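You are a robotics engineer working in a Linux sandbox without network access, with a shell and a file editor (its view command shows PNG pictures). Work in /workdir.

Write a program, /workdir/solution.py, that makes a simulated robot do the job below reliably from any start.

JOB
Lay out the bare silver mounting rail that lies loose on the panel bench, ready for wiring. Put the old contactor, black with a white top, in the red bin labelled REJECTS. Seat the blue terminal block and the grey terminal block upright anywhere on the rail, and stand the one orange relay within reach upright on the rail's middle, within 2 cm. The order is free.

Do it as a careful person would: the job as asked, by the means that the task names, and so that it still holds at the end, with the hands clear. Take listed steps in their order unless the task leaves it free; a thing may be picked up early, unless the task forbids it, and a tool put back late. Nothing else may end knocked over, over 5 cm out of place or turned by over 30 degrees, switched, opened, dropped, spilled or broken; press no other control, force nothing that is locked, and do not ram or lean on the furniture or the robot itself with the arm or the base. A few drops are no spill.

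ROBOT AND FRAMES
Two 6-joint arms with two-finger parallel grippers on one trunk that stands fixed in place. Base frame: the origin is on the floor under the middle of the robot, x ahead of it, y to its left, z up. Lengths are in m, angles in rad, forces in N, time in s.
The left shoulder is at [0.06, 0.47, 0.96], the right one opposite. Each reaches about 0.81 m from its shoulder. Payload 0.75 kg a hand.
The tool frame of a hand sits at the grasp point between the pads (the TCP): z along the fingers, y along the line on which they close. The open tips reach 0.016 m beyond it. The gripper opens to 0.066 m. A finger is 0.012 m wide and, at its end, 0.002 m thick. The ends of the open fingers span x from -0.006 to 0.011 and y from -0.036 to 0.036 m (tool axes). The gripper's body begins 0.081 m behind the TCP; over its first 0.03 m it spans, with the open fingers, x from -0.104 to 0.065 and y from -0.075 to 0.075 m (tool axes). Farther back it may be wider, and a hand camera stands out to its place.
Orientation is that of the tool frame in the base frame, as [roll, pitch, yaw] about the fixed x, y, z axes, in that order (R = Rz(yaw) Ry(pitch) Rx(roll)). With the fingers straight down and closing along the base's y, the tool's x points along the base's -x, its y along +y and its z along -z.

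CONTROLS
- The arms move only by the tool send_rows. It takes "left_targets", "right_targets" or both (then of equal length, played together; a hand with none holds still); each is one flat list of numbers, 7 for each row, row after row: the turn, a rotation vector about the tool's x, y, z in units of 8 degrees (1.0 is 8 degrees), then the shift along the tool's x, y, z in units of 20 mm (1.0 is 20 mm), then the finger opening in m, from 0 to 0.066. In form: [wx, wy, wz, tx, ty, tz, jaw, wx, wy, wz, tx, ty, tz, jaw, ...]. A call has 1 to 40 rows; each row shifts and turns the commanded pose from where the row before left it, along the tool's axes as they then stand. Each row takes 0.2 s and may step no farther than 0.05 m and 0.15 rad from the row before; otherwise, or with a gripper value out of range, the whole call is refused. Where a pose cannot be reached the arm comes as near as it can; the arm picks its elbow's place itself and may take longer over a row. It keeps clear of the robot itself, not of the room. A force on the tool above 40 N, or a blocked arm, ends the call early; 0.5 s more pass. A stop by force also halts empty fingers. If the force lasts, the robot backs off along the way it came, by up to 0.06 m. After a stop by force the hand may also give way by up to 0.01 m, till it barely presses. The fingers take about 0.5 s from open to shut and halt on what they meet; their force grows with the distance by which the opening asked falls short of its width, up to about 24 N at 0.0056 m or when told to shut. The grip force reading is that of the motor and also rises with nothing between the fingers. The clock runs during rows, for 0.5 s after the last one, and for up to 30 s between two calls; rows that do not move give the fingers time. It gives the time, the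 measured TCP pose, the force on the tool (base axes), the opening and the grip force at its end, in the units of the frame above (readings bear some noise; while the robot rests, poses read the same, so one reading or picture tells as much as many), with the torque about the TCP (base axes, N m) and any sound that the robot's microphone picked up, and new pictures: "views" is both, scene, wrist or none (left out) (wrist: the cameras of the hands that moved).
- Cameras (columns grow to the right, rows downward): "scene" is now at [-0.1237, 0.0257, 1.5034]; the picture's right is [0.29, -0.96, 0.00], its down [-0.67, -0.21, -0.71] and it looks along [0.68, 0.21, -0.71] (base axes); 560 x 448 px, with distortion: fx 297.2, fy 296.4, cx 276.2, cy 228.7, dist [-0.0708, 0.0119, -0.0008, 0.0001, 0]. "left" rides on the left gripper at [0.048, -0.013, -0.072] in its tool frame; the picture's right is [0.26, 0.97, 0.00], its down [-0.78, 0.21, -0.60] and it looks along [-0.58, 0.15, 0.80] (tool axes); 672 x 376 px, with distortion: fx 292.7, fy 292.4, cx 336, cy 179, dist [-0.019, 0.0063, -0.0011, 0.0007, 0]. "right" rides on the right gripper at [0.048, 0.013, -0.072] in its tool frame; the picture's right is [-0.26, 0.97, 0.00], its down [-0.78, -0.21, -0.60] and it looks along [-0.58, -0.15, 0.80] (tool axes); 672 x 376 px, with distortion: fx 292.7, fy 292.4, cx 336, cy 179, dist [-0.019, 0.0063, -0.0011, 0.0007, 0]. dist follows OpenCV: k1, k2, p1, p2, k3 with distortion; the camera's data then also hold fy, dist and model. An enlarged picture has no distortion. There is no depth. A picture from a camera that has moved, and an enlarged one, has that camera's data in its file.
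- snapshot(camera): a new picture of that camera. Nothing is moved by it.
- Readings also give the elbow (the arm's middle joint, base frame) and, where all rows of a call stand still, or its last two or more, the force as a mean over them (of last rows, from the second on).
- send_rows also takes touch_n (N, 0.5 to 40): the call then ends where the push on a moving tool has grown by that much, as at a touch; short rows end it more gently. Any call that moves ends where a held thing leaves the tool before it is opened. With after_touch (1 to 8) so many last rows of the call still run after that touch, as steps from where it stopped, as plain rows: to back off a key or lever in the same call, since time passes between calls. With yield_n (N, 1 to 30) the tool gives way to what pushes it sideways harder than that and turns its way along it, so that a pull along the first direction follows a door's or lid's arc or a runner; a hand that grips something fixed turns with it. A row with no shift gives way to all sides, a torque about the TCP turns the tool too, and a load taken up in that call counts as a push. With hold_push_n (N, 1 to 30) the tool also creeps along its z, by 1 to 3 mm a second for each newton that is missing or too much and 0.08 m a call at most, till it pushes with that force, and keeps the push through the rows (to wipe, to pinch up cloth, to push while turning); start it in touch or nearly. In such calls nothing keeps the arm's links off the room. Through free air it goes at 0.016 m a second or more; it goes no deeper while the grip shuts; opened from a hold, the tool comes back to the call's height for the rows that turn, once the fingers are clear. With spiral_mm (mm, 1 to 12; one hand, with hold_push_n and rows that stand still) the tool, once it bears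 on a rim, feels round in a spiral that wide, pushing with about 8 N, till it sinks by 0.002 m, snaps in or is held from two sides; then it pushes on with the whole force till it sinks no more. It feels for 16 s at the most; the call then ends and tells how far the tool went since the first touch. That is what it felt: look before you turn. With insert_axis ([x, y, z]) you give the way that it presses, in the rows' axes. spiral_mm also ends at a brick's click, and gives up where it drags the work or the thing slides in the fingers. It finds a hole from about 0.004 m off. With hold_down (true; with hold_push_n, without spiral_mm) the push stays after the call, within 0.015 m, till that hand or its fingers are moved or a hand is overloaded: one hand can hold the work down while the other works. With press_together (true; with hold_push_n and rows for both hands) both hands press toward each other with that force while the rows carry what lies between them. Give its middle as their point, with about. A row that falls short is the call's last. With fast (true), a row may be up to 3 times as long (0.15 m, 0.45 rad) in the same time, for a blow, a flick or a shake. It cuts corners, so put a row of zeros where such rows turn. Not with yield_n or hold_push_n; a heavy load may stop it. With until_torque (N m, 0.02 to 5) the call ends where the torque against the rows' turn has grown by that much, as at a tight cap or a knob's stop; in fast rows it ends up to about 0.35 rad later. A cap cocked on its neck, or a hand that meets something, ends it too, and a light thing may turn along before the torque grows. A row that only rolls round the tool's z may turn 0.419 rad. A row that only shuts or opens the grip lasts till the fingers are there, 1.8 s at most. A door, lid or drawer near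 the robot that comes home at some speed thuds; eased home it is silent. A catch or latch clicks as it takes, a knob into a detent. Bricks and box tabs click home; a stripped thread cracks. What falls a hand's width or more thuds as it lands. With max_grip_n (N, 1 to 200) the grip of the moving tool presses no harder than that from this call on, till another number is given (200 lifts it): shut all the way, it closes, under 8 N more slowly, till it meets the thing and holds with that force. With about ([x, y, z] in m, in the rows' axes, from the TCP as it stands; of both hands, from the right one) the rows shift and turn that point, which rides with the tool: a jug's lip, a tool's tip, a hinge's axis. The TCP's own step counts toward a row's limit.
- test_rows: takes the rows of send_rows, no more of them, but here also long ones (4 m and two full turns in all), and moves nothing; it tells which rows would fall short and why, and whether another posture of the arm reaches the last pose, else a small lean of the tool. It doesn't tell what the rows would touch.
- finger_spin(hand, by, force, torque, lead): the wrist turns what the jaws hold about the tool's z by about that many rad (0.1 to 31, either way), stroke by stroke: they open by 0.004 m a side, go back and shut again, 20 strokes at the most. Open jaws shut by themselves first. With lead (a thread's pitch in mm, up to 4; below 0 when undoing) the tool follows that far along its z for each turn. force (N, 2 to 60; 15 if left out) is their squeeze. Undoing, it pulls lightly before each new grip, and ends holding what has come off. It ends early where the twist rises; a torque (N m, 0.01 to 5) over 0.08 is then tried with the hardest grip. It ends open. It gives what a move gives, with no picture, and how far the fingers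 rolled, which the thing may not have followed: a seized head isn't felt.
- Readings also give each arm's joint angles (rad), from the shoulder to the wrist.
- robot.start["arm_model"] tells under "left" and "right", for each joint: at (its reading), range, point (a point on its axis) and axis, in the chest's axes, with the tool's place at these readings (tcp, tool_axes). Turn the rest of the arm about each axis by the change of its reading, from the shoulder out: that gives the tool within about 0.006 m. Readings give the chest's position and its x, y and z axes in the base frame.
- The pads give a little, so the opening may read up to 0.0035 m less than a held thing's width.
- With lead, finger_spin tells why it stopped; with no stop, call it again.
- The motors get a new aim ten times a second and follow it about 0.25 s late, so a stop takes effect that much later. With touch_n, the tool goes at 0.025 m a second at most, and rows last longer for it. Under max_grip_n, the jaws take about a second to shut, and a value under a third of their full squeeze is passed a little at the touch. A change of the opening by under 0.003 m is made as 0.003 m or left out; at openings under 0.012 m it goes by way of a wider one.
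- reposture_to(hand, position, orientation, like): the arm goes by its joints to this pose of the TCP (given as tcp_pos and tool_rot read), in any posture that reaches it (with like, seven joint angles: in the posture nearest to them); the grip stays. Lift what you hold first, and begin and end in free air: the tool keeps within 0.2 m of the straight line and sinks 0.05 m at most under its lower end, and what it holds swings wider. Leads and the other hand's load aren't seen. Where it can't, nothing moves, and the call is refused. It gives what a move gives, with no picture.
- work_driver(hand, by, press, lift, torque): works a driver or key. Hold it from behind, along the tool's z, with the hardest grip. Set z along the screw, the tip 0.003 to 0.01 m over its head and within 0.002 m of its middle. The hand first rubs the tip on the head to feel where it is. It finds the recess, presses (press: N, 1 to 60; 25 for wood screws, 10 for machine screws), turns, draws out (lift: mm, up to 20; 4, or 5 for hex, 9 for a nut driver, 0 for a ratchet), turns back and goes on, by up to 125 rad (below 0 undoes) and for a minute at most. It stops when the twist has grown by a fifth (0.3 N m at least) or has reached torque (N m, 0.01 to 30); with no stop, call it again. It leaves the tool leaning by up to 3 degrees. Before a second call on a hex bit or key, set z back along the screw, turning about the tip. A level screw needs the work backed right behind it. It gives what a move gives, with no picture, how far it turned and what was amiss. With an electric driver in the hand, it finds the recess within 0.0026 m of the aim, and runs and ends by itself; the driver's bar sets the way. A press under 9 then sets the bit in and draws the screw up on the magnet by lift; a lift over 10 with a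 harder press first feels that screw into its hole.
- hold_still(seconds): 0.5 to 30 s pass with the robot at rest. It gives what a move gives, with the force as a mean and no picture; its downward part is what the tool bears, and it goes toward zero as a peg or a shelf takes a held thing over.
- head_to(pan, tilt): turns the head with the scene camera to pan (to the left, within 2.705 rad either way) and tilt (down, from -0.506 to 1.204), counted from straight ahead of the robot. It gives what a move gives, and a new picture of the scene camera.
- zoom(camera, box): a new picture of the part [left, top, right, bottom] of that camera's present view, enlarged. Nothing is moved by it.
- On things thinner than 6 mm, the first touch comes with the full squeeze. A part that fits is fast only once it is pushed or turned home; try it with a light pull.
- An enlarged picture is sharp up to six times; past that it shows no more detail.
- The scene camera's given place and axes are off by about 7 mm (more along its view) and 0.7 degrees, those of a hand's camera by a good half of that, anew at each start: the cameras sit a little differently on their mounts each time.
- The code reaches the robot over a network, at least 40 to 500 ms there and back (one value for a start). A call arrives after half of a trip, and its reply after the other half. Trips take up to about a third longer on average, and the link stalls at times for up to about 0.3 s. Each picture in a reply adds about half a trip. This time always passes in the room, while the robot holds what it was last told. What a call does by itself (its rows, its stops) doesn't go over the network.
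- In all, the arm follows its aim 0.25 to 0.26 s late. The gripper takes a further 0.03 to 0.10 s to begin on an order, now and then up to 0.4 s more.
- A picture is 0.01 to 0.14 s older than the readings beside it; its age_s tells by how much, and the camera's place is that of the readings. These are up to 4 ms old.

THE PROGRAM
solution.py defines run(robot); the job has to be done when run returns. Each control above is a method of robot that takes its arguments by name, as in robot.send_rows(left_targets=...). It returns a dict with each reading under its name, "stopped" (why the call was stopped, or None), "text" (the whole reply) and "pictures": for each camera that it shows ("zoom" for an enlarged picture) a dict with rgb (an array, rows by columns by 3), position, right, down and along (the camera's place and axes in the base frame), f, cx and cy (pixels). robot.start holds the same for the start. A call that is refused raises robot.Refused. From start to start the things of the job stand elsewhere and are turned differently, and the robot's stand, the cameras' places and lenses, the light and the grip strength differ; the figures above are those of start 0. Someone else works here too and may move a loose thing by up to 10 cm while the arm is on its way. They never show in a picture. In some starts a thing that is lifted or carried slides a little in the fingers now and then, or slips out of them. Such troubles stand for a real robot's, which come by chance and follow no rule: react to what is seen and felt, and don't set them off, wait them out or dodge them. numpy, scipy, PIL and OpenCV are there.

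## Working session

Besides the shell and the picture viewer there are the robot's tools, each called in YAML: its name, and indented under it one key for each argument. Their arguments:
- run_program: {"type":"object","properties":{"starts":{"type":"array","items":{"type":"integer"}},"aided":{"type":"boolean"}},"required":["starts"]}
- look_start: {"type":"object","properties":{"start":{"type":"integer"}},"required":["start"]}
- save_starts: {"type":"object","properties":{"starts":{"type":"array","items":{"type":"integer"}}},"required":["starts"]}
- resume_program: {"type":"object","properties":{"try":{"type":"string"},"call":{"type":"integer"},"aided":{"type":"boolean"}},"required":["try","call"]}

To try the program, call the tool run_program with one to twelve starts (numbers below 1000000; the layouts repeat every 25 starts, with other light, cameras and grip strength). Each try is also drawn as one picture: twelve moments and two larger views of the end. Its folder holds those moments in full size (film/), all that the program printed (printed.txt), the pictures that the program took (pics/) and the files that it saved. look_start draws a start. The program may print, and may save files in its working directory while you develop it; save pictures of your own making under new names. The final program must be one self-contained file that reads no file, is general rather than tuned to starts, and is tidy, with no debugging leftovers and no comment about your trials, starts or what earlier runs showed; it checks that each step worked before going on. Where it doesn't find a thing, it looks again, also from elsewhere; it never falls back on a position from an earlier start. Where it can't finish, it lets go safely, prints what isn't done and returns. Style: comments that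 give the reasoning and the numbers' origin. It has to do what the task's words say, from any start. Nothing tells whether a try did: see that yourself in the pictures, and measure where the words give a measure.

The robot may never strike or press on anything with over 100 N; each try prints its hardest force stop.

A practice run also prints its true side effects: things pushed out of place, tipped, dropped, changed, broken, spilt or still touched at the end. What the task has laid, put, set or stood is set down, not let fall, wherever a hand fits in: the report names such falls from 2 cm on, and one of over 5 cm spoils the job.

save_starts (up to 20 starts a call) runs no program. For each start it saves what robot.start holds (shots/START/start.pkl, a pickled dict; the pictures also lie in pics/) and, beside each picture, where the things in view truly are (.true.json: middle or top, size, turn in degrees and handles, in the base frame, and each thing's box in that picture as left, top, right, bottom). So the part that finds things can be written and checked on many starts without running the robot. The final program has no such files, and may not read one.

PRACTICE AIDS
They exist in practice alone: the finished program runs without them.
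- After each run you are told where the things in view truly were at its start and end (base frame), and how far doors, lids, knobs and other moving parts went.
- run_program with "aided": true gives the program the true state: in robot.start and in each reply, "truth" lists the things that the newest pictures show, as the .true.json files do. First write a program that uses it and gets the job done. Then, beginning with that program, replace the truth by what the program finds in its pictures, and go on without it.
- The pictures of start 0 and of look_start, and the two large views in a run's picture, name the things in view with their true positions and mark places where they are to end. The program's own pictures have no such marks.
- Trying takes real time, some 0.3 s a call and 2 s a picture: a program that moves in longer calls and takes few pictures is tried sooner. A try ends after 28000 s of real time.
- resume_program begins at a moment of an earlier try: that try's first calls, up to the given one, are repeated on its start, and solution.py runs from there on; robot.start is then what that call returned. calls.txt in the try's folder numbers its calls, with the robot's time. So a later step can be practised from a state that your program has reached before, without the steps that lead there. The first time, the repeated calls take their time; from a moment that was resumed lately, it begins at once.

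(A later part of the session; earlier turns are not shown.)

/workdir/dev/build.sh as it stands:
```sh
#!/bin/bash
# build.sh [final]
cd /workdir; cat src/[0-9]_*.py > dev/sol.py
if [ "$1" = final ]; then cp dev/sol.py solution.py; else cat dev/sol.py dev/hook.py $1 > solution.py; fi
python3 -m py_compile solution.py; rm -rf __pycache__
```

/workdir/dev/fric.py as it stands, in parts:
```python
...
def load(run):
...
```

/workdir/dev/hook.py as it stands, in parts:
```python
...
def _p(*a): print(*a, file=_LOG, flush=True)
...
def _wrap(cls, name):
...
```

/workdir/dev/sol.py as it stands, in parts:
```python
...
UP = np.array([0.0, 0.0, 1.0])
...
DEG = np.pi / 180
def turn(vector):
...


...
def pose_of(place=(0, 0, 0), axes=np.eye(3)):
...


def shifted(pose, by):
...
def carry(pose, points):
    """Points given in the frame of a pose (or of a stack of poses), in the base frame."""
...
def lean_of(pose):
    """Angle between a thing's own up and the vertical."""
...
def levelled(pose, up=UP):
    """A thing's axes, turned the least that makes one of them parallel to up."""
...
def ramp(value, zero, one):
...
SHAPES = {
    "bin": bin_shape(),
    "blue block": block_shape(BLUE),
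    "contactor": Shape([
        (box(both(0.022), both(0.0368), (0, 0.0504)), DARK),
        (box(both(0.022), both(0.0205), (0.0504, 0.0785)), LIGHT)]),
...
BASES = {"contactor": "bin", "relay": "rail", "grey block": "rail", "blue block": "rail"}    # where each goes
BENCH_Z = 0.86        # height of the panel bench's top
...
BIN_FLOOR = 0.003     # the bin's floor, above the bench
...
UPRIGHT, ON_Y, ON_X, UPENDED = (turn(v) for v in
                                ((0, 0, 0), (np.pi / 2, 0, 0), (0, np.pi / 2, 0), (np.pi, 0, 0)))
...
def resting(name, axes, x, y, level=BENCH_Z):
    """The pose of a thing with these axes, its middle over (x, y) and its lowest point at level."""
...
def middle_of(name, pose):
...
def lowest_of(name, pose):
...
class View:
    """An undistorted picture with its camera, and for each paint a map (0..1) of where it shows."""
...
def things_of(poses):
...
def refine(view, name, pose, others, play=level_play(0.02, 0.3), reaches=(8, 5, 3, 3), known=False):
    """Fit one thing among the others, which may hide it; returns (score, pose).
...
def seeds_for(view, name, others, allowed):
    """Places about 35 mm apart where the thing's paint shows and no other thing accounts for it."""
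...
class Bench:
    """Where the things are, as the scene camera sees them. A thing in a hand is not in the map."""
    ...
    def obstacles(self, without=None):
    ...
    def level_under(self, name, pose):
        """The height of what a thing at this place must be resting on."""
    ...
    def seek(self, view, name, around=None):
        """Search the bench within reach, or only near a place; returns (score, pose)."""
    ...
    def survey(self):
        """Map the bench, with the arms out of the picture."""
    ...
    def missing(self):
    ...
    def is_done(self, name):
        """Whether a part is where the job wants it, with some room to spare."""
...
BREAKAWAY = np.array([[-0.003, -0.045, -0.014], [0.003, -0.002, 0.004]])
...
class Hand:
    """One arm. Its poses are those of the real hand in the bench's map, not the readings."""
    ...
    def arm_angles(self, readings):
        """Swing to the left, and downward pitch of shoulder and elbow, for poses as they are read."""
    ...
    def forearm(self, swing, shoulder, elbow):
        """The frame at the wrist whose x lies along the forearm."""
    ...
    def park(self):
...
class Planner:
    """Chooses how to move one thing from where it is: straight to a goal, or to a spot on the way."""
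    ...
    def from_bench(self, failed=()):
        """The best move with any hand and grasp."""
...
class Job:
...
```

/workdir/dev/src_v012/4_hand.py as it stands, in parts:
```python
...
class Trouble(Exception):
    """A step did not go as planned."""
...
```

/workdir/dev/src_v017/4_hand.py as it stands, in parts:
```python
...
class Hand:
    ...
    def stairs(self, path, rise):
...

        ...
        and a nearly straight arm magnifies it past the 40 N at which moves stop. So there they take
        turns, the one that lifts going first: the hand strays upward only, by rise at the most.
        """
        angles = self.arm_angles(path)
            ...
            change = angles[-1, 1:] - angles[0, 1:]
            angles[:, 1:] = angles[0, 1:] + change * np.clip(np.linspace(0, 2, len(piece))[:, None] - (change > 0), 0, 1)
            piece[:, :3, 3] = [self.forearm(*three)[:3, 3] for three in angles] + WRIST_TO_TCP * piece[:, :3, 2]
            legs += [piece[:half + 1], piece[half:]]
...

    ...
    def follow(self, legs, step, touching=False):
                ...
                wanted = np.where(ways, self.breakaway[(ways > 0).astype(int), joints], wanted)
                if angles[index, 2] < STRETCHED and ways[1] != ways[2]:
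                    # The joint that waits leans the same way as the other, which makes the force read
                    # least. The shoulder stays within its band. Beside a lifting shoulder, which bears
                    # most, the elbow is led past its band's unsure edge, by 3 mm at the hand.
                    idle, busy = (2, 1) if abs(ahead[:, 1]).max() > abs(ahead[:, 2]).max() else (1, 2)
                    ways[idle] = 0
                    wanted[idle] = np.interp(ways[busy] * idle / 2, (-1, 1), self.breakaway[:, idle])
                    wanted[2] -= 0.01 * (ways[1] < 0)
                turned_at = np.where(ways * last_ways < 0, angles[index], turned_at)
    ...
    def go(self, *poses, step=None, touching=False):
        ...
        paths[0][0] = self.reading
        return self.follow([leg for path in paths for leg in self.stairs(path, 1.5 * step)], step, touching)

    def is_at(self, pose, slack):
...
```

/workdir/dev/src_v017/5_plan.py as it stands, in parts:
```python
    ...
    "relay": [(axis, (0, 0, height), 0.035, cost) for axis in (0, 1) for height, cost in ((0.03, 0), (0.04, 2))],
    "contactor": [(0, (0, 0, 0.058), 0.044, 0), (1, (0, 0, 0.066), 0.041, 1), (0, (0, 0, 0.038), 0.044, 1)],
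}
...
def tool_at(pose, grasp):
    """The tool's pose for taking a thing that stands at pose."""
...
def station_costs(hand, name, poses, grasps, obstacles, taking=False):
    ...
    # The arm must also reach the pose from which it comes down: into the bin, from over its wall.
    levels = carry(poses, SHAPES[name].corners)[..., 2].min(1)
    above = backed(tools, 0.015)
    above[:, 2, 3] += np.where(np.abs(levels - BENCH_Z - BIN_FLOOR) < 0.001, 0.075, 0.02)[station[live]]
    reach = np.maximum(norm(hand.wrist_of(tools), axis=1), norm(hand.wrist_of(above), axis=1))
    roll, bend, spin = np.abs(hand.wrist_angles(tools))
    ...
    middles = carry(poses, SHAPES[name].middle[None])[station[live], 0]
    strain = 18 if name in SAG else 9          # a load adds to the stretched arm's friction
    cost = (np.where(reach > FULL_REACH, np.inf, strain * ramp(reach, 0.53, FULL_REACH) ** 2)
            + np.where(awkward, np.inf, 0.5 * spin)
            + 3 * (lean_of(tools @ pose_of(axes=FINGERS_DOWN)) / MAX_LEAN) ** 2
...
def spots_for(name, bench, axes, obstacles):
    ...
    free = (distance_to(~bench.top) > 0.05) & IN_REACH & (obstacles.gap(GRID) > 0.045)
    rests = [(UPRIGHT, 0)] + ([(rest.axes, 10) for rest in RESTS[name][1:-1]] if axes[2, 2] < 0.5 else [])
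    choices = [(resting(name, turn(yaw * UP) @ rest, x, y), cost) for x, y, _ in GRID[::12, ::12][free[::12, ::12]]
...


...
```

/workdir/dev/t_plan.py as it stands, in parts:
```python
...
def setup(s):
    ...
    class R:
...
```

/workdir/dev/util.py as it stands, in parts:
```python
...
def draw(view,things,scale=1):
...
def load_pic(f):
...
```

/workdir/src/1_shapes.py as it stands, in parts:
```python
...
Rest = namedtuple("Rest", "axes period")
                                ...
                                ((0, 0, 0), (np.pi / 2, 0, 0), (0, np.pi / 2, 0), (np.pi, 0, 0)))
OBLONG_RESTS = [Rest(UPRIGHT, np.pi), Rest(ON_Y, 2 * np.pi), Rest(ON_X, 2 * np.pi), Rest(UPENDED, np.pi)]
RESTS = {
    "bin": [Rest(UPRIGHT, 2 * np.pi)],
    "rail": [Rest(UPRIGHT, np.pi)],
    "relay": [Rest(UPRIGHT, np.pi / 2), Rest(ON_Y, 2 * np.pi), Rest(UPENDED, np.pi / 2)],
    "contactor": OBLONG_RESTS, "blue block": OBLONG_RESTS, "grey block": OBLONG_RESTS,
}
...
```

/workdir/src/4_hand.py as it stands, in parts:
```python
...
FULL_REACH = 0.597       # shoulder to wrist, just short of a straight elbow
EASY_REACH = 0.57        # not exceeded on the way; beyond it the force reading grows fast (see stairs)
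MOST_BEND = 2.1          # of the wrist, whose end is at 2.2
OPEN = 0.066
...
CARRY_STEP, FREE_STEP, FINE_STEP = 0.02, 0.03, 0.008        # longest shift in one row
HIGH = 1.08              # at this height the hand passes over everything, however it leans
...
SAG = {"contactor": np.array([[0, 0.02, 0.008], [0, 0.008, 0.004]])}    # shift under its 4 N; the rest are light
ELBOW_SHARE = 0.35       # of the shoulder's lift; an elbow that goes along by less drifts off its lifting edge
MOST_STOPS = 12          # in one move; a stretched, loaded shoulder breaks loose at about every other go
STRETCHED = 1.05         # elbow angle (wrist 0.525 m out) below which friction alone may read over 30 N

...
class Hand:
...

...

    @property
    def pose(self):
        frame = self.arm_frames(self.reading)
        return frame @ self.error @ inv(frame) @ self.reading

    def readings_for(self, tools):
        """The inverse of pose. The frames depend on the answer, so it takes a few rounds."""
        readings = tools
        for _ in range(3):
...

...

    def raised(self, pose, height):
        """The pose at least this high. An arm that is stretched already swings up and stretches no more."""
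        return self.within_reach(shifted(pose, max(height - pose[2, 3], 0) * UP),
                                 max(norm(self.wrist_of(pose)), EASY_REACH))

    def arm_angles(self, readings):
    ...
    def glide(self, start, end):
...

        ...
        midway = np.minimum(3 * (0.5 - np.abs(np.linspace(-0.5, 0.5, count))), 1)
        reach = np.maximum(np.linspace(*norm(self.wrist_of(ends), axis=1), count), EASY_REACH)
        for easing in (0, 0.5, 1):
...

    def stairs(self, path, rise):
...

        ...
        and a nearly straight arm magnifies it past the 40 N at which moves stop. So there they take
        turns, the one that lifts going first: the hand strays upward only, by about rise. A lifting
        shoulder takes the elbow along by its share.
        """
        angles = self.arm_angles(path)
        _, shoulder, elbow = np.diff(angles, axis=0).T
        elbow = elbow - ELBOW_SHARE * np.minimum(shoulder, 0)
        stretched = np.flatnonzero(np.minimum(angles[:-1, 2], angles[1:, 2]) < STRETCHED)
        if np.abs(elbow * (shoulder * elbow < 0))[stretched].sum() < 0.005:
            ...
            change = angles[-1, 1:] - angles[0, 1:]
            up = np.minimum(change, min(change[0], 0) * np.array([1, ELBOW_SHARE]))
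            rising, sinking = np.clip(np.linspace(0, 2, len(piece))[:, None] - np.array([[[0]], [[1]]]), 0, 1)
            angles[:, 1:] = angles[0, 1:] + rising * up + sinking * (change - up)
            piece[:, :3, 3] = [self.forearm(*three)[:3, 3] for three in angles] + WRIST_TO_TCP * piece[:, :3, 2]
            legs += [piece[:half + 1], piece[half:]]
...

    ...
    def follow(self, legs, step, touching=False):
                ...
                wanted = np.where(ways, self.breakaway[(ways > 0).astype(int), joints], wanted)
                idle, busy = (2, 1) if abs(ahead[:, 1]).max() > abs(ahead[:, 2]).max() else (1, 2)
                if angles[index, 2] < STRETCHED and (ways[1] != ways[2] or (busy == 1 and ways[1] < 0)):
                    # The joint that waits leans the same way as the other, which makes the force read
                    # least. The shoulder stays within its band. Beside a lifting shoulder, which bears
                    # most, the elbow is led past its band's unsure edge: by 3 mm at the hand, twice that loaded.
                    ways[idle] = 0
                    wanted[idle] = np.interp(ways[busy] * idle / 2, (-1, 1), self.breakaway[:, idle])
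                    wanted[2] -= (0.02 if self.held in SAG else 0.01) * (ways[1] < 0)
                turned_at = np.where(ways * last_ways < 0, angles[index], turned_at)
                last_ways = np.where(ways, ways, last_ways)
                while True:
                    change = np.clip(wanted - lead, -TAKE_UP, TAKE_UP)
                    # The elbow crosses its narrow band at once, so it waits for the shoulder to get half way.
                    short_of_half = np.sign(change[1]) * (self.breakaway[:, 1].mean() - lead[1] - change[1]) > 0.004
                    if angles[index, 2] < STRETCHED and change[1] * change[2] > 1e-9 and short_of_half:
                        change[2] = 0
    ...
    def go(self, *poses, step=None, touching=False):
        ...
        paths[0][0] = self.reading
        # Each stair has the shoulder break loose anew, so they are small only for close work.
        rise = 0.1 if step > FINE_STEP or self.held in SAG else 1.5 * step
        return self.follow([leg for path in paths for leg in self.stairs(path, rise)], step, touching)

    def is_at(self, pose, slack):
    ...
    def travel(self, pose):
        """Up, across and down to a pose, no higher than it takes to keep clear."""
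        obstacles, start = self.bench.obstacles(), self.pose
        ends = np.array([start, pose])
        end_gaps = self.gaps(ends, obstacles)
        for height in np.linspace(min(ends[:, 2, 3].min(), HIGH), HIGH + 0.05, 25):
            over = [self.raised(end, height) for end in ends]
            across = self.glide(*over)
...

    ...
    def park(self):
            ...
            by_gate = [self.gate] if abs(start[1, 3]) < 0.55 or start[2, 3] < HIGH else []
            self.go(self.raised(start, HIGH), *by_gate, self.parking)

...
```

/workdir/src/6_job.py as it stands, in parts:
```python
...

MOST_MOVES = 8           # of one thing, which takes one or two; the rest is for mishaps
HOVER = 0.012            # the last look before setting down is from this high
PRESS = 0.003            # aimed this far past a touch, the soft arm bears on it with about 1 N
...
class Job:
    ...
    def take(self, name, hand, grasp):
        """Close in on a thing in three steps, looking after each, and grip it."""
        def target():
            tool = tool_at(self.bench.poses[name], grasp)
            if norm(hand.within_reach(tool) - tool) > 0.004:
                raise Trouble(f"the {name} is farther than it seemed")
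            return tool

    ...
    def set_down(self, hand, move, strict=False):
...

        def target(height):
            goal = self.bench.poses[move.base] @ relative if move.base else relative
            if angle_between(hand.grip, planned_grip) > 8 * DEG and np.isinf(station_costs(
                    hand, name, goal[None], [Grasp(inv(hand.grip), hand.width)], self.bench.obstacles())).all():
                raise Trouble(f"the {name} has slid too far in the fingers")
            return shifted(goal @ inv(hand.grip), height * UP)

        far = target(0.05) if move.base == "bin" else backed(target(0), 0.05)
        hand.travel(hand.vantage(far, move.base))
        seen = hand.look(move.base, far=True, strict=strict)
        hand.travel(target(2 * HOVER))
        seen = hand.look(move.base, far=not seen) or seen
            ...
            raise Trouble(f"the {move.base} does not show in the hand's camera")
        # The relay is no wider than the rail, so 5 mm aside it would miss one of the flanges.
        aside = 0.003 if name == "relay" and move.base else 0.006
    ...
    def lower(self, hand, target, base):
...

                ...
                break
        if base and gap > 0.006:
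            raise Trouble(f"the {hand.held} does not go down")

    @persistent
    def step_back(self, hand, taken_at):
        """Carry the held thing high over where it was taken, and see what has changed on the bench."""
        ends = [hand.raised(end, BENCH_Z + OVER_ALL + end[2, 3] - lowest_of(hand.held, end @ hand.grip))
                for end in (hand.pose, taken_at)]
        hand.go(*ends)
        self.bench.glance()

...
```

```bash
cd /workdir; cp -r src dev/src_v025; python3 - <<'E'
import re
def sub(f, a, b, n=1):
    s=open(f).read(); assert s.count(a)>=1, (f,a); assert n is None or s.count(a)==n,(f,a,s.count(a)); open(f,'w').write(s.replace(a,b))
H='src/4_hand.py'
sub(H,'''ELBOW_SHARE = 0.35       # of the shoulder's lift; an elbow that goes along by less drifts off its lifting edge
MOST_STOPS = 12          # in one move; a stretched, loaded shoulder breaks loose at about every other go
''','''MOST_STOPS = 8           # in one move; each go gains some way, even if it is stopped
''')
sub(H,'''MOST_BEND = 2.1 ''','''LOADED_REACH = 0.545     # beyond it, a shoulder that lifts the contactor may read 40 N; lowering reads little
MOST_BEND = 2.1 ''')
sub(H,'''        turns, the one that lifts going first: the hand strays upward only, by about rise. A lifting
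        shoulder takes the elbow along by its share.
''','''        turns, the one that lifts going first: the hand strays upward only, by rise at the most.
''')
sub(H,'''        elbow = elbow - ELBOW_SHARE * np.minimum(shoulder, 0)
''','')
sub(H,'''            up = np.minimum(change, min(change[0], 0) * np.array([1, ELBOW_SHARE]))
            rising, sinking = np.clip(np.linspace(0, 2, len(piece))[:, None] - np.array([[[0]], [[1]]]), 0, 1)
            angles[:, 1:] = angles[0, 1:] + rising * up + sinking * (change - up)
''','''            angles[:, 1:] = angles[0, 1:] + change * np.clip(np.linspace(0, 2, len(piece))[:, None] - (change > 0), 0, 1)
''')
sub(H,'''                idle, busy = (2, 1) if abs(ahead[:, 1]).max() > abs(ahead[:, 2]).max() else (1, 2)
                if angles[index, 2] < STRETCHED and (ways[1] != ways[2] or (busy == 1 and ways[1] < 0)):
''','''                if angles[index, 2] < STRETCHED and ways[1] != ways[2]:
''')
sub(H,'''edge: by 3 mm at the hand, twice that loaded.
''','''edge, by 3 mm at the hand.
                    idle, busy = (2, 1) if abs(ahead[:, 1]).max() > abs(ahead[:, 2]).max() else (1, 2)
''')
sub(H,'(0.02 if self.held in SAG else 0.01) * (ways[1] < 0)','0.01 * (ways[1] < 0)')
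sub(H,'''        # Each stair has the shoulder break loose anew, so they are small only for close work.
        rise = 0.1 if step > FINE_STEP or self.held in SAG else 1.5 * step
        return self.follow([leg for path in paths for leg in self.stairs(path, rise)], step, touching)
''','''        return self.follow([leg for path in paths for leg in self.stairs(path, 1.5 * step)], step, touching)
''')
sub(H,'''    def raised(self, pose, height):
        """The pose at least this high. An arm that is stretched already swings up and stretches no more."""
        return self.within_reach(shifted(pose, max(height - pose[2, 3], 0) * UP),
                                 max(norm(self.wrist_of(pose)), EASY_REACH))
''','''    def raised(self, pose, height, reach=EASY_REACH):
        """The pose at least this high. An arm that is stretched already swings up and stretches no more."""
        return self.within_reach(shifted(pose, max(height - pose[2, 3], 0) * UP), max(norm(self.wrist_of(pose)), reach))

    def lifted(self, height):
        """Where the hand gets to if it rises from here to this height."""
        return self.raised(self.pose, height, LOADED_REACH - 0.01 if self.held in SAG else EASY_REACH)
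''')
sub(H,'''        obstacles, start = self.bench.obstacles(), self.pose
        ends = np.array([start, pose])
''','''        obstacles, ends = self.bench.obstacles(), np.array([self.pose, pose])
''')
sub(H,'over = [self.raised(end, height) for end in ends]','over = self.lifted(height), self.raised(pose, height)')
sub(H,'self.go(self.raised(start, HIGH), *by_gate, self.parking)','self.go(self.lifted(HIGH), *by_gate, self.parking)')

P='src/5_plan.py'
sub(P,'''    levels = carry(poses, SHAPES[name].corners)[..., 2].min(1)
    above = backed(tools, 0.015)
    above[:, 2, 3] += np.where(np.abs(levels - BENCH_Z - BIN_FLOOR) < 0.001, 0.075, 0.02)[station[live]]
''','''    levels = carry(poses, SHAPES[name].corners)[station[live], :, 2].min(1)
    in_bin = np.abs(levels - BENCH_Z - BIN_FLOOR) < 0.001
    above = backed(tools, 0.015)
    above[:, 2, 3] += np.where(in_bin, 0.075, 0.02)
''')
sub(P,'''    strain = 18 if name in SAG else 9          # a load adds to the stretched arm's friction
    cost = (np.where(reach > FULL_REACH, np.inf, strain * ramp(reach, 0.53, FULL_REACH) ** 2)
''','''    strain = 9 * ramp(reach, 0.53, FULL_REACH) ** 2
    if name in SAG:
        # A load adds to the stretched arm's friction. It is only ever lowered in the bin, but lifted elsewhere.
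        strain = 2 * strain + 40 * ramp(reach, LOADED_REACH - 0.01, LOADED_REACH + 0.03) ** 2 * ~in_bin
    cost = (np.where(reach > FULL_REACH, np.inf, strain)
''')
sub(P,'(1, (0, 0, 0.066), 0.041, 1)','(1, (0, 0, 0.066), 0.041, 3)')

J='src/6_job.py'
sub(J,'''MOST_MOVES = 8           # of one thing, which takes one or two; the rest is for mishaps
''','''MOST_MOVES = 7           # of one thing, which takes one or two; the rest is for mishaps
MOST_SEARCHES = 3        # with the hands, for things that the survey misses
''')
sub(J,'''        def target():
            tool = tool_at(self.bench.poses[name], grasp)
            if norm(hand.within_reach(tool) - tool) > 0.004:
''','''        planned = norm(hand.wrist_of(tool_at(self.bench.poses[name], grasp)))
        reach = max(planned + 0.004, LOADED_REACH + 0.008) if name in SAG else FULL_REACH

        def target():
            tool = tool_at(self.bench.poses[name], grasp)
            if norm(hand.within_reach(tool, reach) - tool) > 0.004:
''')
sub(J,'''        far = target(0.05) if move.base == "bin" else backed(target(0), 0.05)
''','''        # The bin is first seen from over its 69 mm walls and short of it: from there on, the shoulder only sinks.
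        far = hand.within_reach(target(0.1), LOADED_REACH) if move.base == "bin" else backed(target(0), 0.05)
''')
sub(J,'''        # The relay is no wider than the rail''','''        if move.base == "bin" and norm((hand.pose - target(2 * HOVER))[:3, 3]) < 0.03:
            # Once within the walls, any place will do.
            return self.lower(hand, lambda height: self.grounded(hand, hand.pose, height), "bin")
        # The relay is no wider than the rail''')
sub(J,'''        if base and gap > 0.006:
            raise Trouble(f"the {hand.held} does not go down")
''','''        if base and gap > (HOVER if base == "bin" else 0.006):
            raise Trouble(f"the {hand.held} does not go down")

    def grounded(self, hand, tool, height):
        """A tool pose, moved up or down till the held thing is this high over what lies beneath it."""
        pose = tool @ hand.grip
        return shifted(tool, (self.bench.level_under(hand.held, pose) - lowest_of(hand.held, pose) + height) * UP)
''')
sub(J,'''        ends = [hand.raised(end, BENCH_Z + OVER_ALL + end[2, 3] - lowest_of(hand.held, end @ hand.grip))
                for end in (hand.pose, taken_at)]
        hand.go(*ends)
''','''        here, there = (self.grounded(hand, end, OVER_ALL)[2, 3] for end in (hand.pose, taken_at))
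        hand.go(hand.lifted(here), hand.raised(taken_at, there, LOADED_REACH))
''')
sub(J,'''        def target(height):
            pose = taken_at @ hand.grip
            return shifted(taken_at, (self.bench.level_under(hand.held, pose) - lowest_of(hand.held, pose) + height) * UP)

        try:
            hand.travel(target(HOVER))
        except Trouble as trouble:
            print(f"Lowering the {hand.held} right here, as {trouble}.")
            taken_at = hand.pose
        persistent(self.lower)(hand, target, None)
''','''        try:
            hand.travel(self.grounded(hand, taken_at, HOVER))
        except Trouble as trouble:
            print(f"Lowering the {hand.held} right here, as {trouble}.")
            taken_at = pose_of(hand.pose[:3, 3], levelled(hand.pose @ hand.grip) @ hand.grip[:3, :3].T)
        persistent(self.lower)(hand, lambda height: self.grounded(hand, taken_at, height), None)
''')
sub(J,'''        while True:
            self.bench.survey()
            if self.bench.missing():
                self.look_around()
''','''        searches = 0
        while True:
            self.bench.survey()
            if self.bench.missing() and searches < MOST_SEARCHES:
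                searches += 1
                self.look_around()
''')
E
dev/build.sh; diff dev/src_v017/4_hand.py src/4_hand.py | head -90
cd dev; export OMP_NUM_THREADS=1; (timeout 500 python3 t_plan.py 0 1 2 3 4 5 6 7 8 9 10 11 12 > o1.txt &  timeout 500 python3 t_plan.py 13 14 15 16 17 18 19 20 21 22 23 24 > o2.txt; wait); cat o1.txt o2.txt
```

```text
7a8
> LOADED_REACH = 0.545     # beyond it, a shoulder that lifts the contactor may read 40 N; lowering reads little
23a25
> MOST_STOPS = 8           # in one move; each go gains some way, even if it is stopped
30a33,45
> def persistent(move):
>     """For moves through free air. Friction alone may stop them (see Hand.stairs): they are taken up again."""
>     @wraps(move)
>     def again(*args):
>         for _ in range(MOST_STOPS):
>             try:
>                 return move(*args)
>             except Trouble as trouble:
>                 print(f"Going on, though {trouble}.")
>         return move(*args)
>     return again
> 
> 
102c117,118
<         self.mount = inv(self.reading) @ View(robot.start["pictures"][side]).pose
---
>         self.view = View(robot.start["pictures"][side])          # the newest picture
>         self.mount = inv(self.reading) @ self.view.pose
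145c161
<     def raised(self, pose, height):
---
>     def raised(self, pose, height, reach=EASY_REACH):
147,148c163,167
<         return self.within_reach(shifted(pose, max(height - pose[2, 3], 0) * UP),
<                                  max(norm(self.wrist_of(pose)), EASY_REACH))
---
>         return self.within_reach(shifted(pose, max(height - pose[2, 3], 0) * UP), max(norm(self.wrist_of(pose)), reach))
> 
>     def lifted(self, height):
>         """Where the hand gets to if it rises from here to this height."""
>         return self.raised(self.pose, height, LOADED_REACH - 0.01 if self.held in SAG else EASY_REACH)
327a347
>     @persistent
349a370
>     @persistent
352,353c373
<         obstacles, start = self.bench.obstacles(), self.pose
<         ends = np.array([start, pose])
---
>         obstacles, ends = self.bench.obstacles(), np.array([self.pose, pose])
356c376
<             over = [self.raised(end, height) for end in ends]
---
>             over = self.lifted(height), self.raised(pose, height)
359c379
<             wanted = end_gaps + 0.4 * norm(across[:, None, :3, 3] - ends[:, :3, 3], axis=2) - 0.003
---
>             wanted = end_gaps + 0.4 * norm(across[:, None, :2, 3] - ends[:, :2, 3], axis=2) - 0.003
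363a384
>     @persistent
377,380c398,403
<         if self.is_parked():
<             self.go(self.gate, self.raised(pose, HIGH), pose)
<         else:
<             self.travel(pose)
---
>         try:
>             if self.is_parked():
>                 return self.go(self.gate, self.raised(pose, HIGH), pose)
>         except Trouble as trouble:
>             print(f"Going on, though {trouble}.")
>         return self.travel(pose)
381a405
>     @persistent
386c410
<             self.go(self.raised(start, HIGH), *by_gate, self.parking)
---
>             self.go(self.lifted(HIGH), *by_gate, self.parking)
392a417
>     @persistent
401,403c426,428
<         view = View(self.send([self.command], views="wrist")["pictures"][self.side], close=True)
<         view.pose = self.mount
<         return view
---
>         self.view = View(self.send([self.command], views="wrist")["pictures"][self.side], close=True)
>         self.view.pose = self.mount
>         return self.view
440a466,489
>     def things_around(self, pose):
>         """The mapped things, then the fingers and what they hold with the hand at a pose."""
>         things = things_of(self.bench.poses) + [(finger_shape(round(self.width, 4)), pose)]
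>         return things + ([(SHAPES[self.held], pose @ self.grip)] if self.held else [])
> 
>     def outlines_from(self, view, pose):
0 33  | con l11/g0/38/545>536 | rel r3/g0/30/488>540 | gre r14/g8/38/553>499 | blu r6/g0/38/558>535 14s
1 57  | con r34/g0/45/432>539* | con l15/g3/45/530>556 | blu r3/g0/30/545>456 | rel r2/g0/22/531>459 | gre r18/g7/45/575>510 36s
2 53  | con l24/g5/60/546>542 | rel r3/g0/30/531>541 | gre r10/g0/45/554>569 | blu l15/g10/30/547>533 27s
3 53  | con r22/g0/30/464>533* | con l6/g0/45/493>529 | rel r3/g0/30/398>532 | gre r15/g4/45/576>547 | blu l14/g4/30/557>569 41s
4 41  | con r28/g3/38/437>544* | con l3/g0/22/486>541 | rel r7/g0/30/561>487 | gre r3/g0/23/530>529 | blu l3/g0/38/501>536 49s
5 26  | con l5/g3/22/523>534 | gre l12/g0/45/586>499 | rel r5/g0/22/523>563 | blu l4/g0/30/455>544 14s
6 27  | con l9/g3/45/526>539 | rel r5/g0/45/479>531 | gre r12/g7/37/561>482 | blu l2/g0/22/462>527 11s
7 52  | con r27/g0/22/505>522* | con l13/g3/53/520>546 | gre l16/g4/38/597>462 | rel r6/g0/45/556>429 | blu l2/g0/22/491>526 36s
8 33  | con l8/g3/45/532>507 | rel r3/g0/30/547>443 | gre r12/g0/45/586>415 | blu r9/g2/23/574>461 12s
9 48  | con l30/g2/-53/554>541 | gre l4/g0/38/543>536 | rel r6/g0/45/452>548 | blu r9/g0/45/381>569 31s
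10 59  | con r29/g3/38/457>534* | con l9/g3/45/501>531 | blu l3/g0/15/524>538 | gre l24/g7/38/590>566 | rel r2/g0/22/478>523 40s
11 43  | con l9/g0/-45/524>488 | gre r24/g10/45/572>518 | blu l8/g2/22/572>440 | rel r3/g0/22/522>535 24s
12 6  | con l2/g0/-0/530>393 | rel l2/g0/15/540>380 | gre l1/g0/-0/521>397 | blu l1/g0/-8/429>482 20s
13 49  | con r34/g0/53/354>539* | con l4/g0/22/511>552 | rel r1/g0/22/530>516 | gre r11/g7/30/558>417 | blu l3/g0/30/486>535 52s
14 40  | con l16/g3/-45/538>561 | blu l4/g0/-15/488>564 | gre r17/g4/38/589>490 | rel r3/g0/30/524>544 13s
15 92  | blu l2/g0/15/477>540 | gre l20/g7/38/578>556 | rel r3/g0/30/507>544 | con r68/g3/60/550>516* | con l35/g3/-52/529>578 45s
16 132  | con l23/g2/45/512>576 | blu l5/g0/30/486>564 | gre r83/g18/60/595>524* | gre l30/g7/30/530>593 | rel r21/g0/15/536>524* | rel l6/g2/30/513>553 41s
17 43  | con l11/g3/52/537>552 | rel r11/g0/45/589>504 | gre r18/g7/38/591>454 | blu l2/g0/30/475>535 9s
18 38  | con r22/g0/38/505>534* | con l4/g0/30/496>534 | gre r4/g0/30/545>454 | rel r4/g0/38/539>408 | blu l8/g0/30/575>475 44s
19 52  | con r27/g0/38/506>534* | con l10/g0/-45/471>541 | gre r11/g0/45/567>554 | blu l9/g0/37/562>536 | rel r5/g0/-37/504>509 40s
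20 90  | con r31/g0/38/536>527* | con l15/g3/-52/434>549 | gre r43/g12/60/585>589 | rel r7/g2/30/449>550 | blu l9/g2/45/523>532 41s
21 56  | con l12/g3/-45/523>544 | blu l2/g0/7/531>490 | gre l24/g0/45/593>596 | rel r18/g0/38/545>516* | rel l1/g0/15/533>501 24s
22 29  | con l12/g0/53/521>544 | blu l2/g0/22/468>523 | rel r3/g0/30/452>545 | gre r12/g7/38/546>447 14s
23 20  | con l9/g3/-45/465>523 | rel r4/g0/30/500>555 | gre r4/g0/38/457>535 | blu l3/g0/15/493>545 17s
24 46  | con r16/g3/53/493>562 | blu r3/g0/-22/544>532 | rel r1/g0/15/515>543 | gre r25/g7/30/571>529 16s
```

```bash
cd /workdir/dev; cat > t_dry.py <<'E'
from t_plan import *
import sol
class Fake:
    class Refused(Exception): pass
    def __init__(s,start): s.start=start; s.t=0; s.flag=[]
    def reposture_to(s,**k): raise s.Refused()
    def send_rows(s,views=None,**k):
        (key,rows),=k.items(); side=key.split('_')[0]; h=s.hands[side]; T=h.command.copy(); q=h.arm_angles(h.reading)
        for r in np.reshape(rows,(-1,7)):
            assert norm(r[3:6])*0.02<=0.05 and norm(r[:3])*8*DEG<=0.15,r
            T=T@pose_of(r[3:6]*0.02,turn(r[:3]*8*DEG)); c=h.arm_angles(T); band=BREAKAWAY-SAG.get(h.held,0)
            q2=np.clip(q,c-band[1],c-band[0]); d=0.606*np.cos(q2[2]/2)
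            if h.held in SAG and c[1]-q2[1]<band[0,1]+0.008 and d>0.548: s.flag.append((round(d*1e3),s.step))
            q=q2; s.t+=0.2
        s.t+=0.8; R=h.forearm(*q)@inv(h.forearm(*c))@T
        w=r[6] if r[6]>0 else s.gw-0.001
        return {f'{side}_tcp_pos':R[:3,3],f'{side}_tool_rot':Rotation.from_matrix(R[:3,:3]).as_euler('xyz'),f'{side}_width':w,f'{side}_joint angles':[0]*7,'stopped':None,'text':''}
for s in [int(a) for a in sys.argv[1:]]:
    b,hands=setup(s); F=Fake(b.robot.start); rng=np.random.default_rng(s); F.step=''
    j=Job.__new__(Job); j.bench=b; j.hands=hands; j.failed={n:[] for n in BASES}; j.moves_left=dict.fromkeys(BASES,7)
    F.hands={h.side:h for h in hands}
    def look(self,focus=None,far=False,**k):
        F.step+='L'
        self.error=pose_of(rng.normal(0,0.004 if far else 0.001,3),turn(rng.normal(0,0.012 if far else 0.002,3)))@self.error; return True
    Hand.look=look; Hand.picture=lambda self:None; Hand.find_grip=lambda self,v:1; Bench.glance=lambda self:None
    for h in hands: h.robot=F; h.park()
    o=''
    while not b.is_done('contactor') and j.moves_left['contactor']>3:
        m=Planner('contactor',b.poses['contactor'],b,hands).from_bench(j.failed['contactor'])
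        if not m.hand: o+=' NONE'; break
        F.gw=m.grasp.width; F.flag=[]; t0=F.t; F.step=''; j.move('contactor',m)
        fl={}
        for d,st in F.flag: fl[len(st)]=max(fl.get(len(st),0),d)
        o+=f' | {m.hand.side[0]}{m.cost:.0f}->{m.base} {F.t-t0:.0f}s looks {len(F.step)} lifts {fl}'
    print(s,o,b.is_done('contactor'),flush=True)
E
export OMP_NUM_THREADS=1; (timeout 400 python3 t_dry.py 15 16 0 1 2 3 4 5 6 7 8 > o1.txt 2>&1 & timeout 400 python3 t_dry.py 9 10 11 13 14 17 19 20 21 22 24 > o2.txt 2>&1; wait); cat o1.txt o2.txt; ls ../runs/025_start235/ | grep survey | head -4; ls ../runs/025_start235/pics | grep -i zoom | head
```

```text
15  | r76->None 139s looks 17 lifts {4: 551} | l37->bin 154s looks 7 lifts {} True
16  | l23->bin 111s looks 7 lifts {} True
0  | l11->bin 116s looks 7 lifts {4: 549} True
1  | r34->None 124s looks 17 lifts {} | l15->bin 130s looks 7 lifts {} True
2  | l24->bin 154s looks 7 lifts {} True
3  | r22->None 96s looks 17 lifts {} | l6->bin 70s looks 7 lifts {} True
4  | r28->None 132s looks 17 lifts {} | l3->bin 75s looks 7 lifts {} True
5  | l5->bin 99s looks 7 lifts {5: 553} True
6  | l9->bin 84s looks 7 lifts {} True
7  | r27->None 99s looks 17 lifts {} | l13->bin 122s looks 7 lifts {} True
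8  | l8->bin 100s looks 7 lifts {} True
9  | l30->bin 200s looks 7 lifts {4: 571} True
10  | r29->None 123s looks 17 lifts {} | l9->bin 97s looks 7 lifts {} True
11  | l9->bin 89s looks 7 lifts {} True
13  | r34->None 127s looks 17 lifts {} | l5->bin 76s looks 7 lifts {} True
14  | l16->bin 181s looks 7 lifts {4: 571} True
17  | l11->bin 142s looks 7 lifts {} True
19  | r27->None 128s looks 17 lifts {} | l10->bin 147s looks 7 lifts {4: 571} True
20  | r31->None 115s looks 17 lifts {} | l15->bin 122s looks 7 lifts {} True
21  | l12->bin 119s looks 7 lifts {} True
22  | l12->bin 111s looks 7 lifts {} True
24  | r16->bin 129s looks 7 lifts {} True
v001_survey.jpg
v011_survey.jpg
v015_survey.jpg
v060_survey.jpg
015_zoom.json
015_zoom.png
190_zoom.json
190_zoom.png
240_zoom.json
240_zoom.png
241_zoom.json
241_zoom.png
251_zoom.json
251_zoom.png
```

```bash
cd /workdir; python3 - <<'E'
def sub(f, a, b, n=1):
    s=open(f).read(); assert s.count(a)==n,(f,a,s.count(a)); open(f,'w').write(s.replace(a,b))
H='src/4_hand.py'
sub(H,'''    def lifted(self, height):
        """Where the hand gets to if it rises from here to this height."""
        return self.raised(self.pose, height, LOADED_REACH - 0.01 if self.held in SAG else EASY_REACH)
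''','''    @property
    def easy_reach(self):
        return LOADED_REACH - 0.01 if self.held in SAG else EASY_REACH

    def lifted(self, height):
        """Where the hand gets to if it rises from here to this height."""
        return self.raised(self.pose, height, self.easy_reach)
''')
sub(H,'axis=1), count), EASY_REACH)','axis=1), count), self.easy_reach)')
E
dev/build.sh; cd dev; cat > t19.py <<'E'
from util import *
d='../runs/025_start235/'
poses,top,cl=pickle.load(open(d+'map015.pkl','rb'))
class R: start={'head pan, tilt':[0,0]}
b=Bench(R); b.poses=poses; b.top=top
ims=[]
for f in ['240','241']:
    v=View(load_pic(d+f'pics/{f}_zoom.png'))
    t=time.time(); sc,p=b.seek(v,'contactor'); print(f,sc,None if p is None else (p[:3,3]*1e3,np.degrees(lean_of(p))),time.time()-t)
    best=(0,None)
    for ax in (ON_Y,):
        for y in range(0,360,15):
            for dx in (-0.01,0,0.01):
                r=refine(v,'contactor',resting('contactor',turn(y*DEG*UP)@ax,0.505+dx,-0.033),things_of(poses))
                if r[0]>best[0]: best=r
    print('near truth',best[0],best[1] is not None and middle_of('contactor',best[1])*1e3, [np.round(s*1e3) for s in seeds_for(v,'contactor',things_of(poses),lambda p:norm(p[:,:2]-(0.5,-0.03),axis=1)<0.1)])
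    ims.append(draw(v,things_of(poses)+([(SHAPES['contactor'],best[1])] if best[1] is not None else []),1))
cv2.imwrite('a.png',np.vstack([cv2.resize(i,(900,int(900*i.shape[0]/i.shape[1]))) for i in ims]))
E
export OMP_NUM_THREADS=1; (timeout 400 python3 t_dry.py 9 14 19 5 0 15 23 18 12 > o1.txt 2>&1 & timeout 300 python3 t19.py > o2.txt 2>&1; wait); cat o1.txt o2.txt
```

```text
9  | l30->bin 189s looks 7 lifts {4: 557} True
14  | l16->bin 168s looks 7 lifts {} True
19  | r27->None 128s looks 17 lifts {} | l10->bin 136s looks 7 lifts {} True
5  | l5->bin 99s looks 7 lifts {5: 553} True
0  | l11->bin 116s looks 7 lifts {4: 549} True
15  | r76->None 139s looks 17 lifts {4: 551} | l37->bin 154s looks 7 lifts {} True
23  | l9->bin 83s looks 7 lifts {} True
18  | r22->None 120s looks 17 lifts {} | l4->bin 80s looks 7 lifts {} True
12  | l2->bin 72s looks 7 lifts {} True
240 0.5510204081632653 (array([ 503.7, -121.6,  896.8]), np.float64(90.00000000018089)) 3.821394205093384
near truth 0 False [array([439., -78., 920.])]
241 0.2534435261707989 (array([ 503.9, -121. ,  896.8]), np.float64(90.00000000179445)) 2.2567598819732666
near truth 0 False [array([439., -79., 920.]), array([476., -85., 920.]), array([ 489., -123.,  920.])]
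```

View /workdir/dev/a.png

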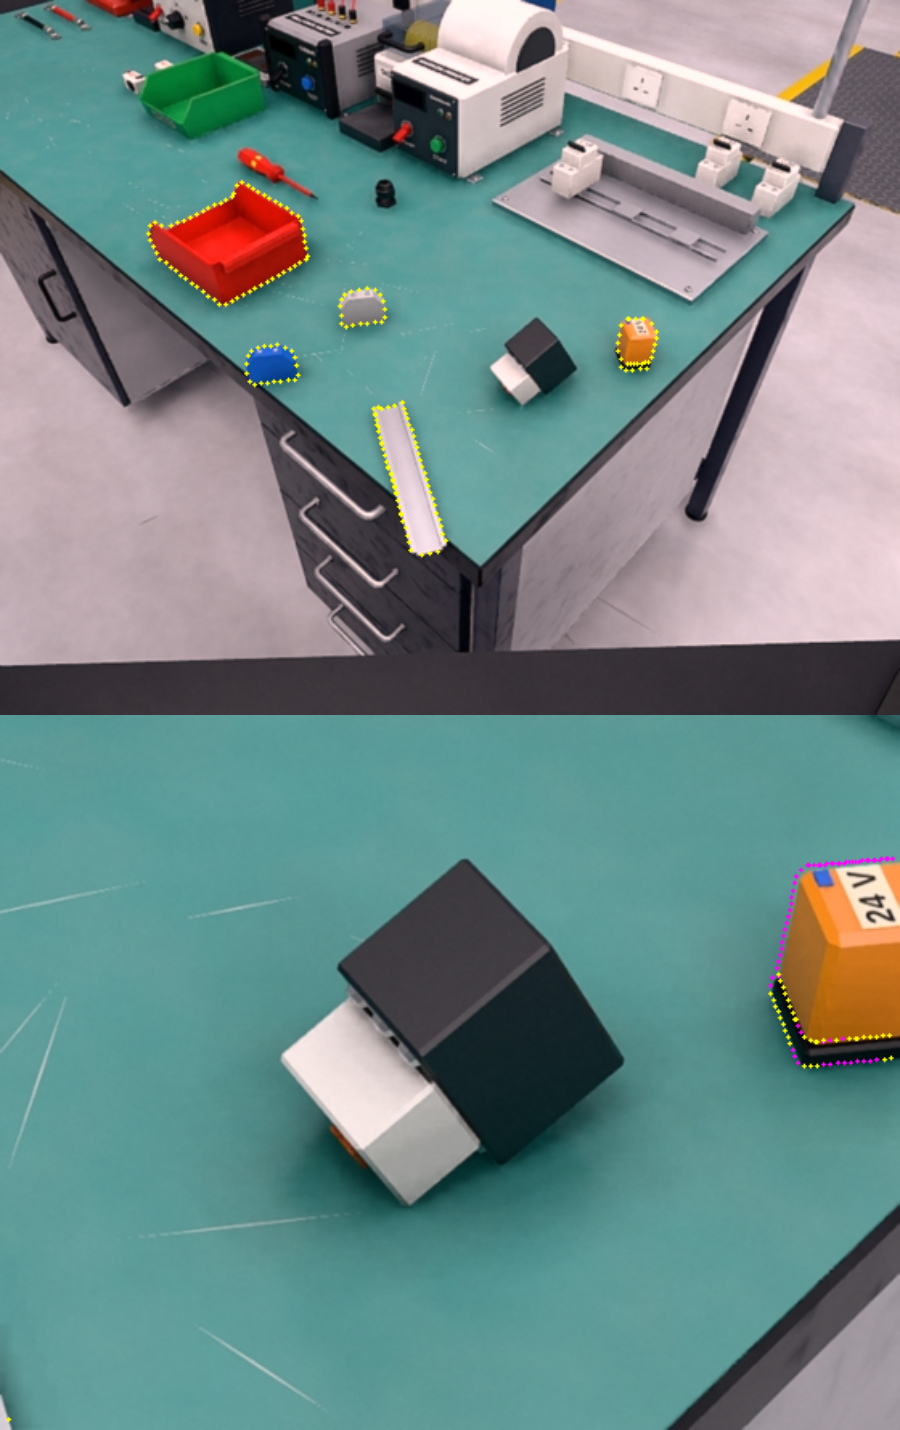

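```bash
cd /workdir; python3 - <<'E'
def sub(f, a, b, n=1):
    s=open(f).read(); assert s.count(a)==n,(f,a,s.count(a)); open(f,'w').write(s.replace(a,b))
S='src/1_shapes.py'
sub(S,'''OBLONG_RESTS = [''','''SLANTED = turn((120 * DEG, 0, 0))        # the contactor, tipped on till its narrower top bears too
OBLONG_RESTS = [''')
sub(S,'''    "contactor": OBLONG_RESTS, "blue block"''','''    "contactor": OBLONG_RESTS + [Rest(SLANTED, 2 * np.pi)],
    "blue block"''')
sub('src/5_plan.py','[(rest.axes, 10) for rest in RESTS[name][1:-1]] if axes[2, 2] < 0.5 else []','[(rest.axes, 10) for rest in RESTS[name] if abs(rest.axes[2, 2]) < 0.1]\n                              if axes[2, 2] < 0.5 else []')
E
cat >> dev/hook.py <<'E'
@_wrap(Job, "next_move")
def _(old, self):
    if _LAST.get("reply", {}).get("t", 0) > 1250: _p("TIME CAP"); return None, None
    return old(self)
E
dev/build.sh; cd dev; export OMP_NUM_THREADS=1; python3 t19.py; cat > t20.py <<'E'
from t_plan import *
b,hands=setup(10)
for y in (0,90,200):
    p=resting('contactor',turn(y*DEG*UP)@SLANTED,0.5,-0.12); b.poses['contactor']=p
    m=Planner('contactor',p,b,hands).from_bench(); print(m.cost,m.hand and m.hand.side,m.base,m.goal is not None and np.degrees(lean_of(m.goal)))
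E
python3 t20.py
```

```text
240 0.9803921568627451 (array([ 497.4, -131.4,  917.1]), np.float64(119.99999999951255)) 4.659000873565674
near truth 0 False [array([439., -78., 920.])]
241 0.5736040609137056 (array([ 494.9, -132.5,  917.1]), np.float64(119.99999999210364)) 2.486154079437256
near truth 0 False [array([439., -79., 920.]), array([476., -85., 920.]), array([ 489., -123.,  920.])]
106.15664752207303 right None 89.99999999999999
43.705488778507544 right None 89.99999999999999
69.4541858793794 left bin 90.00000000000001
```

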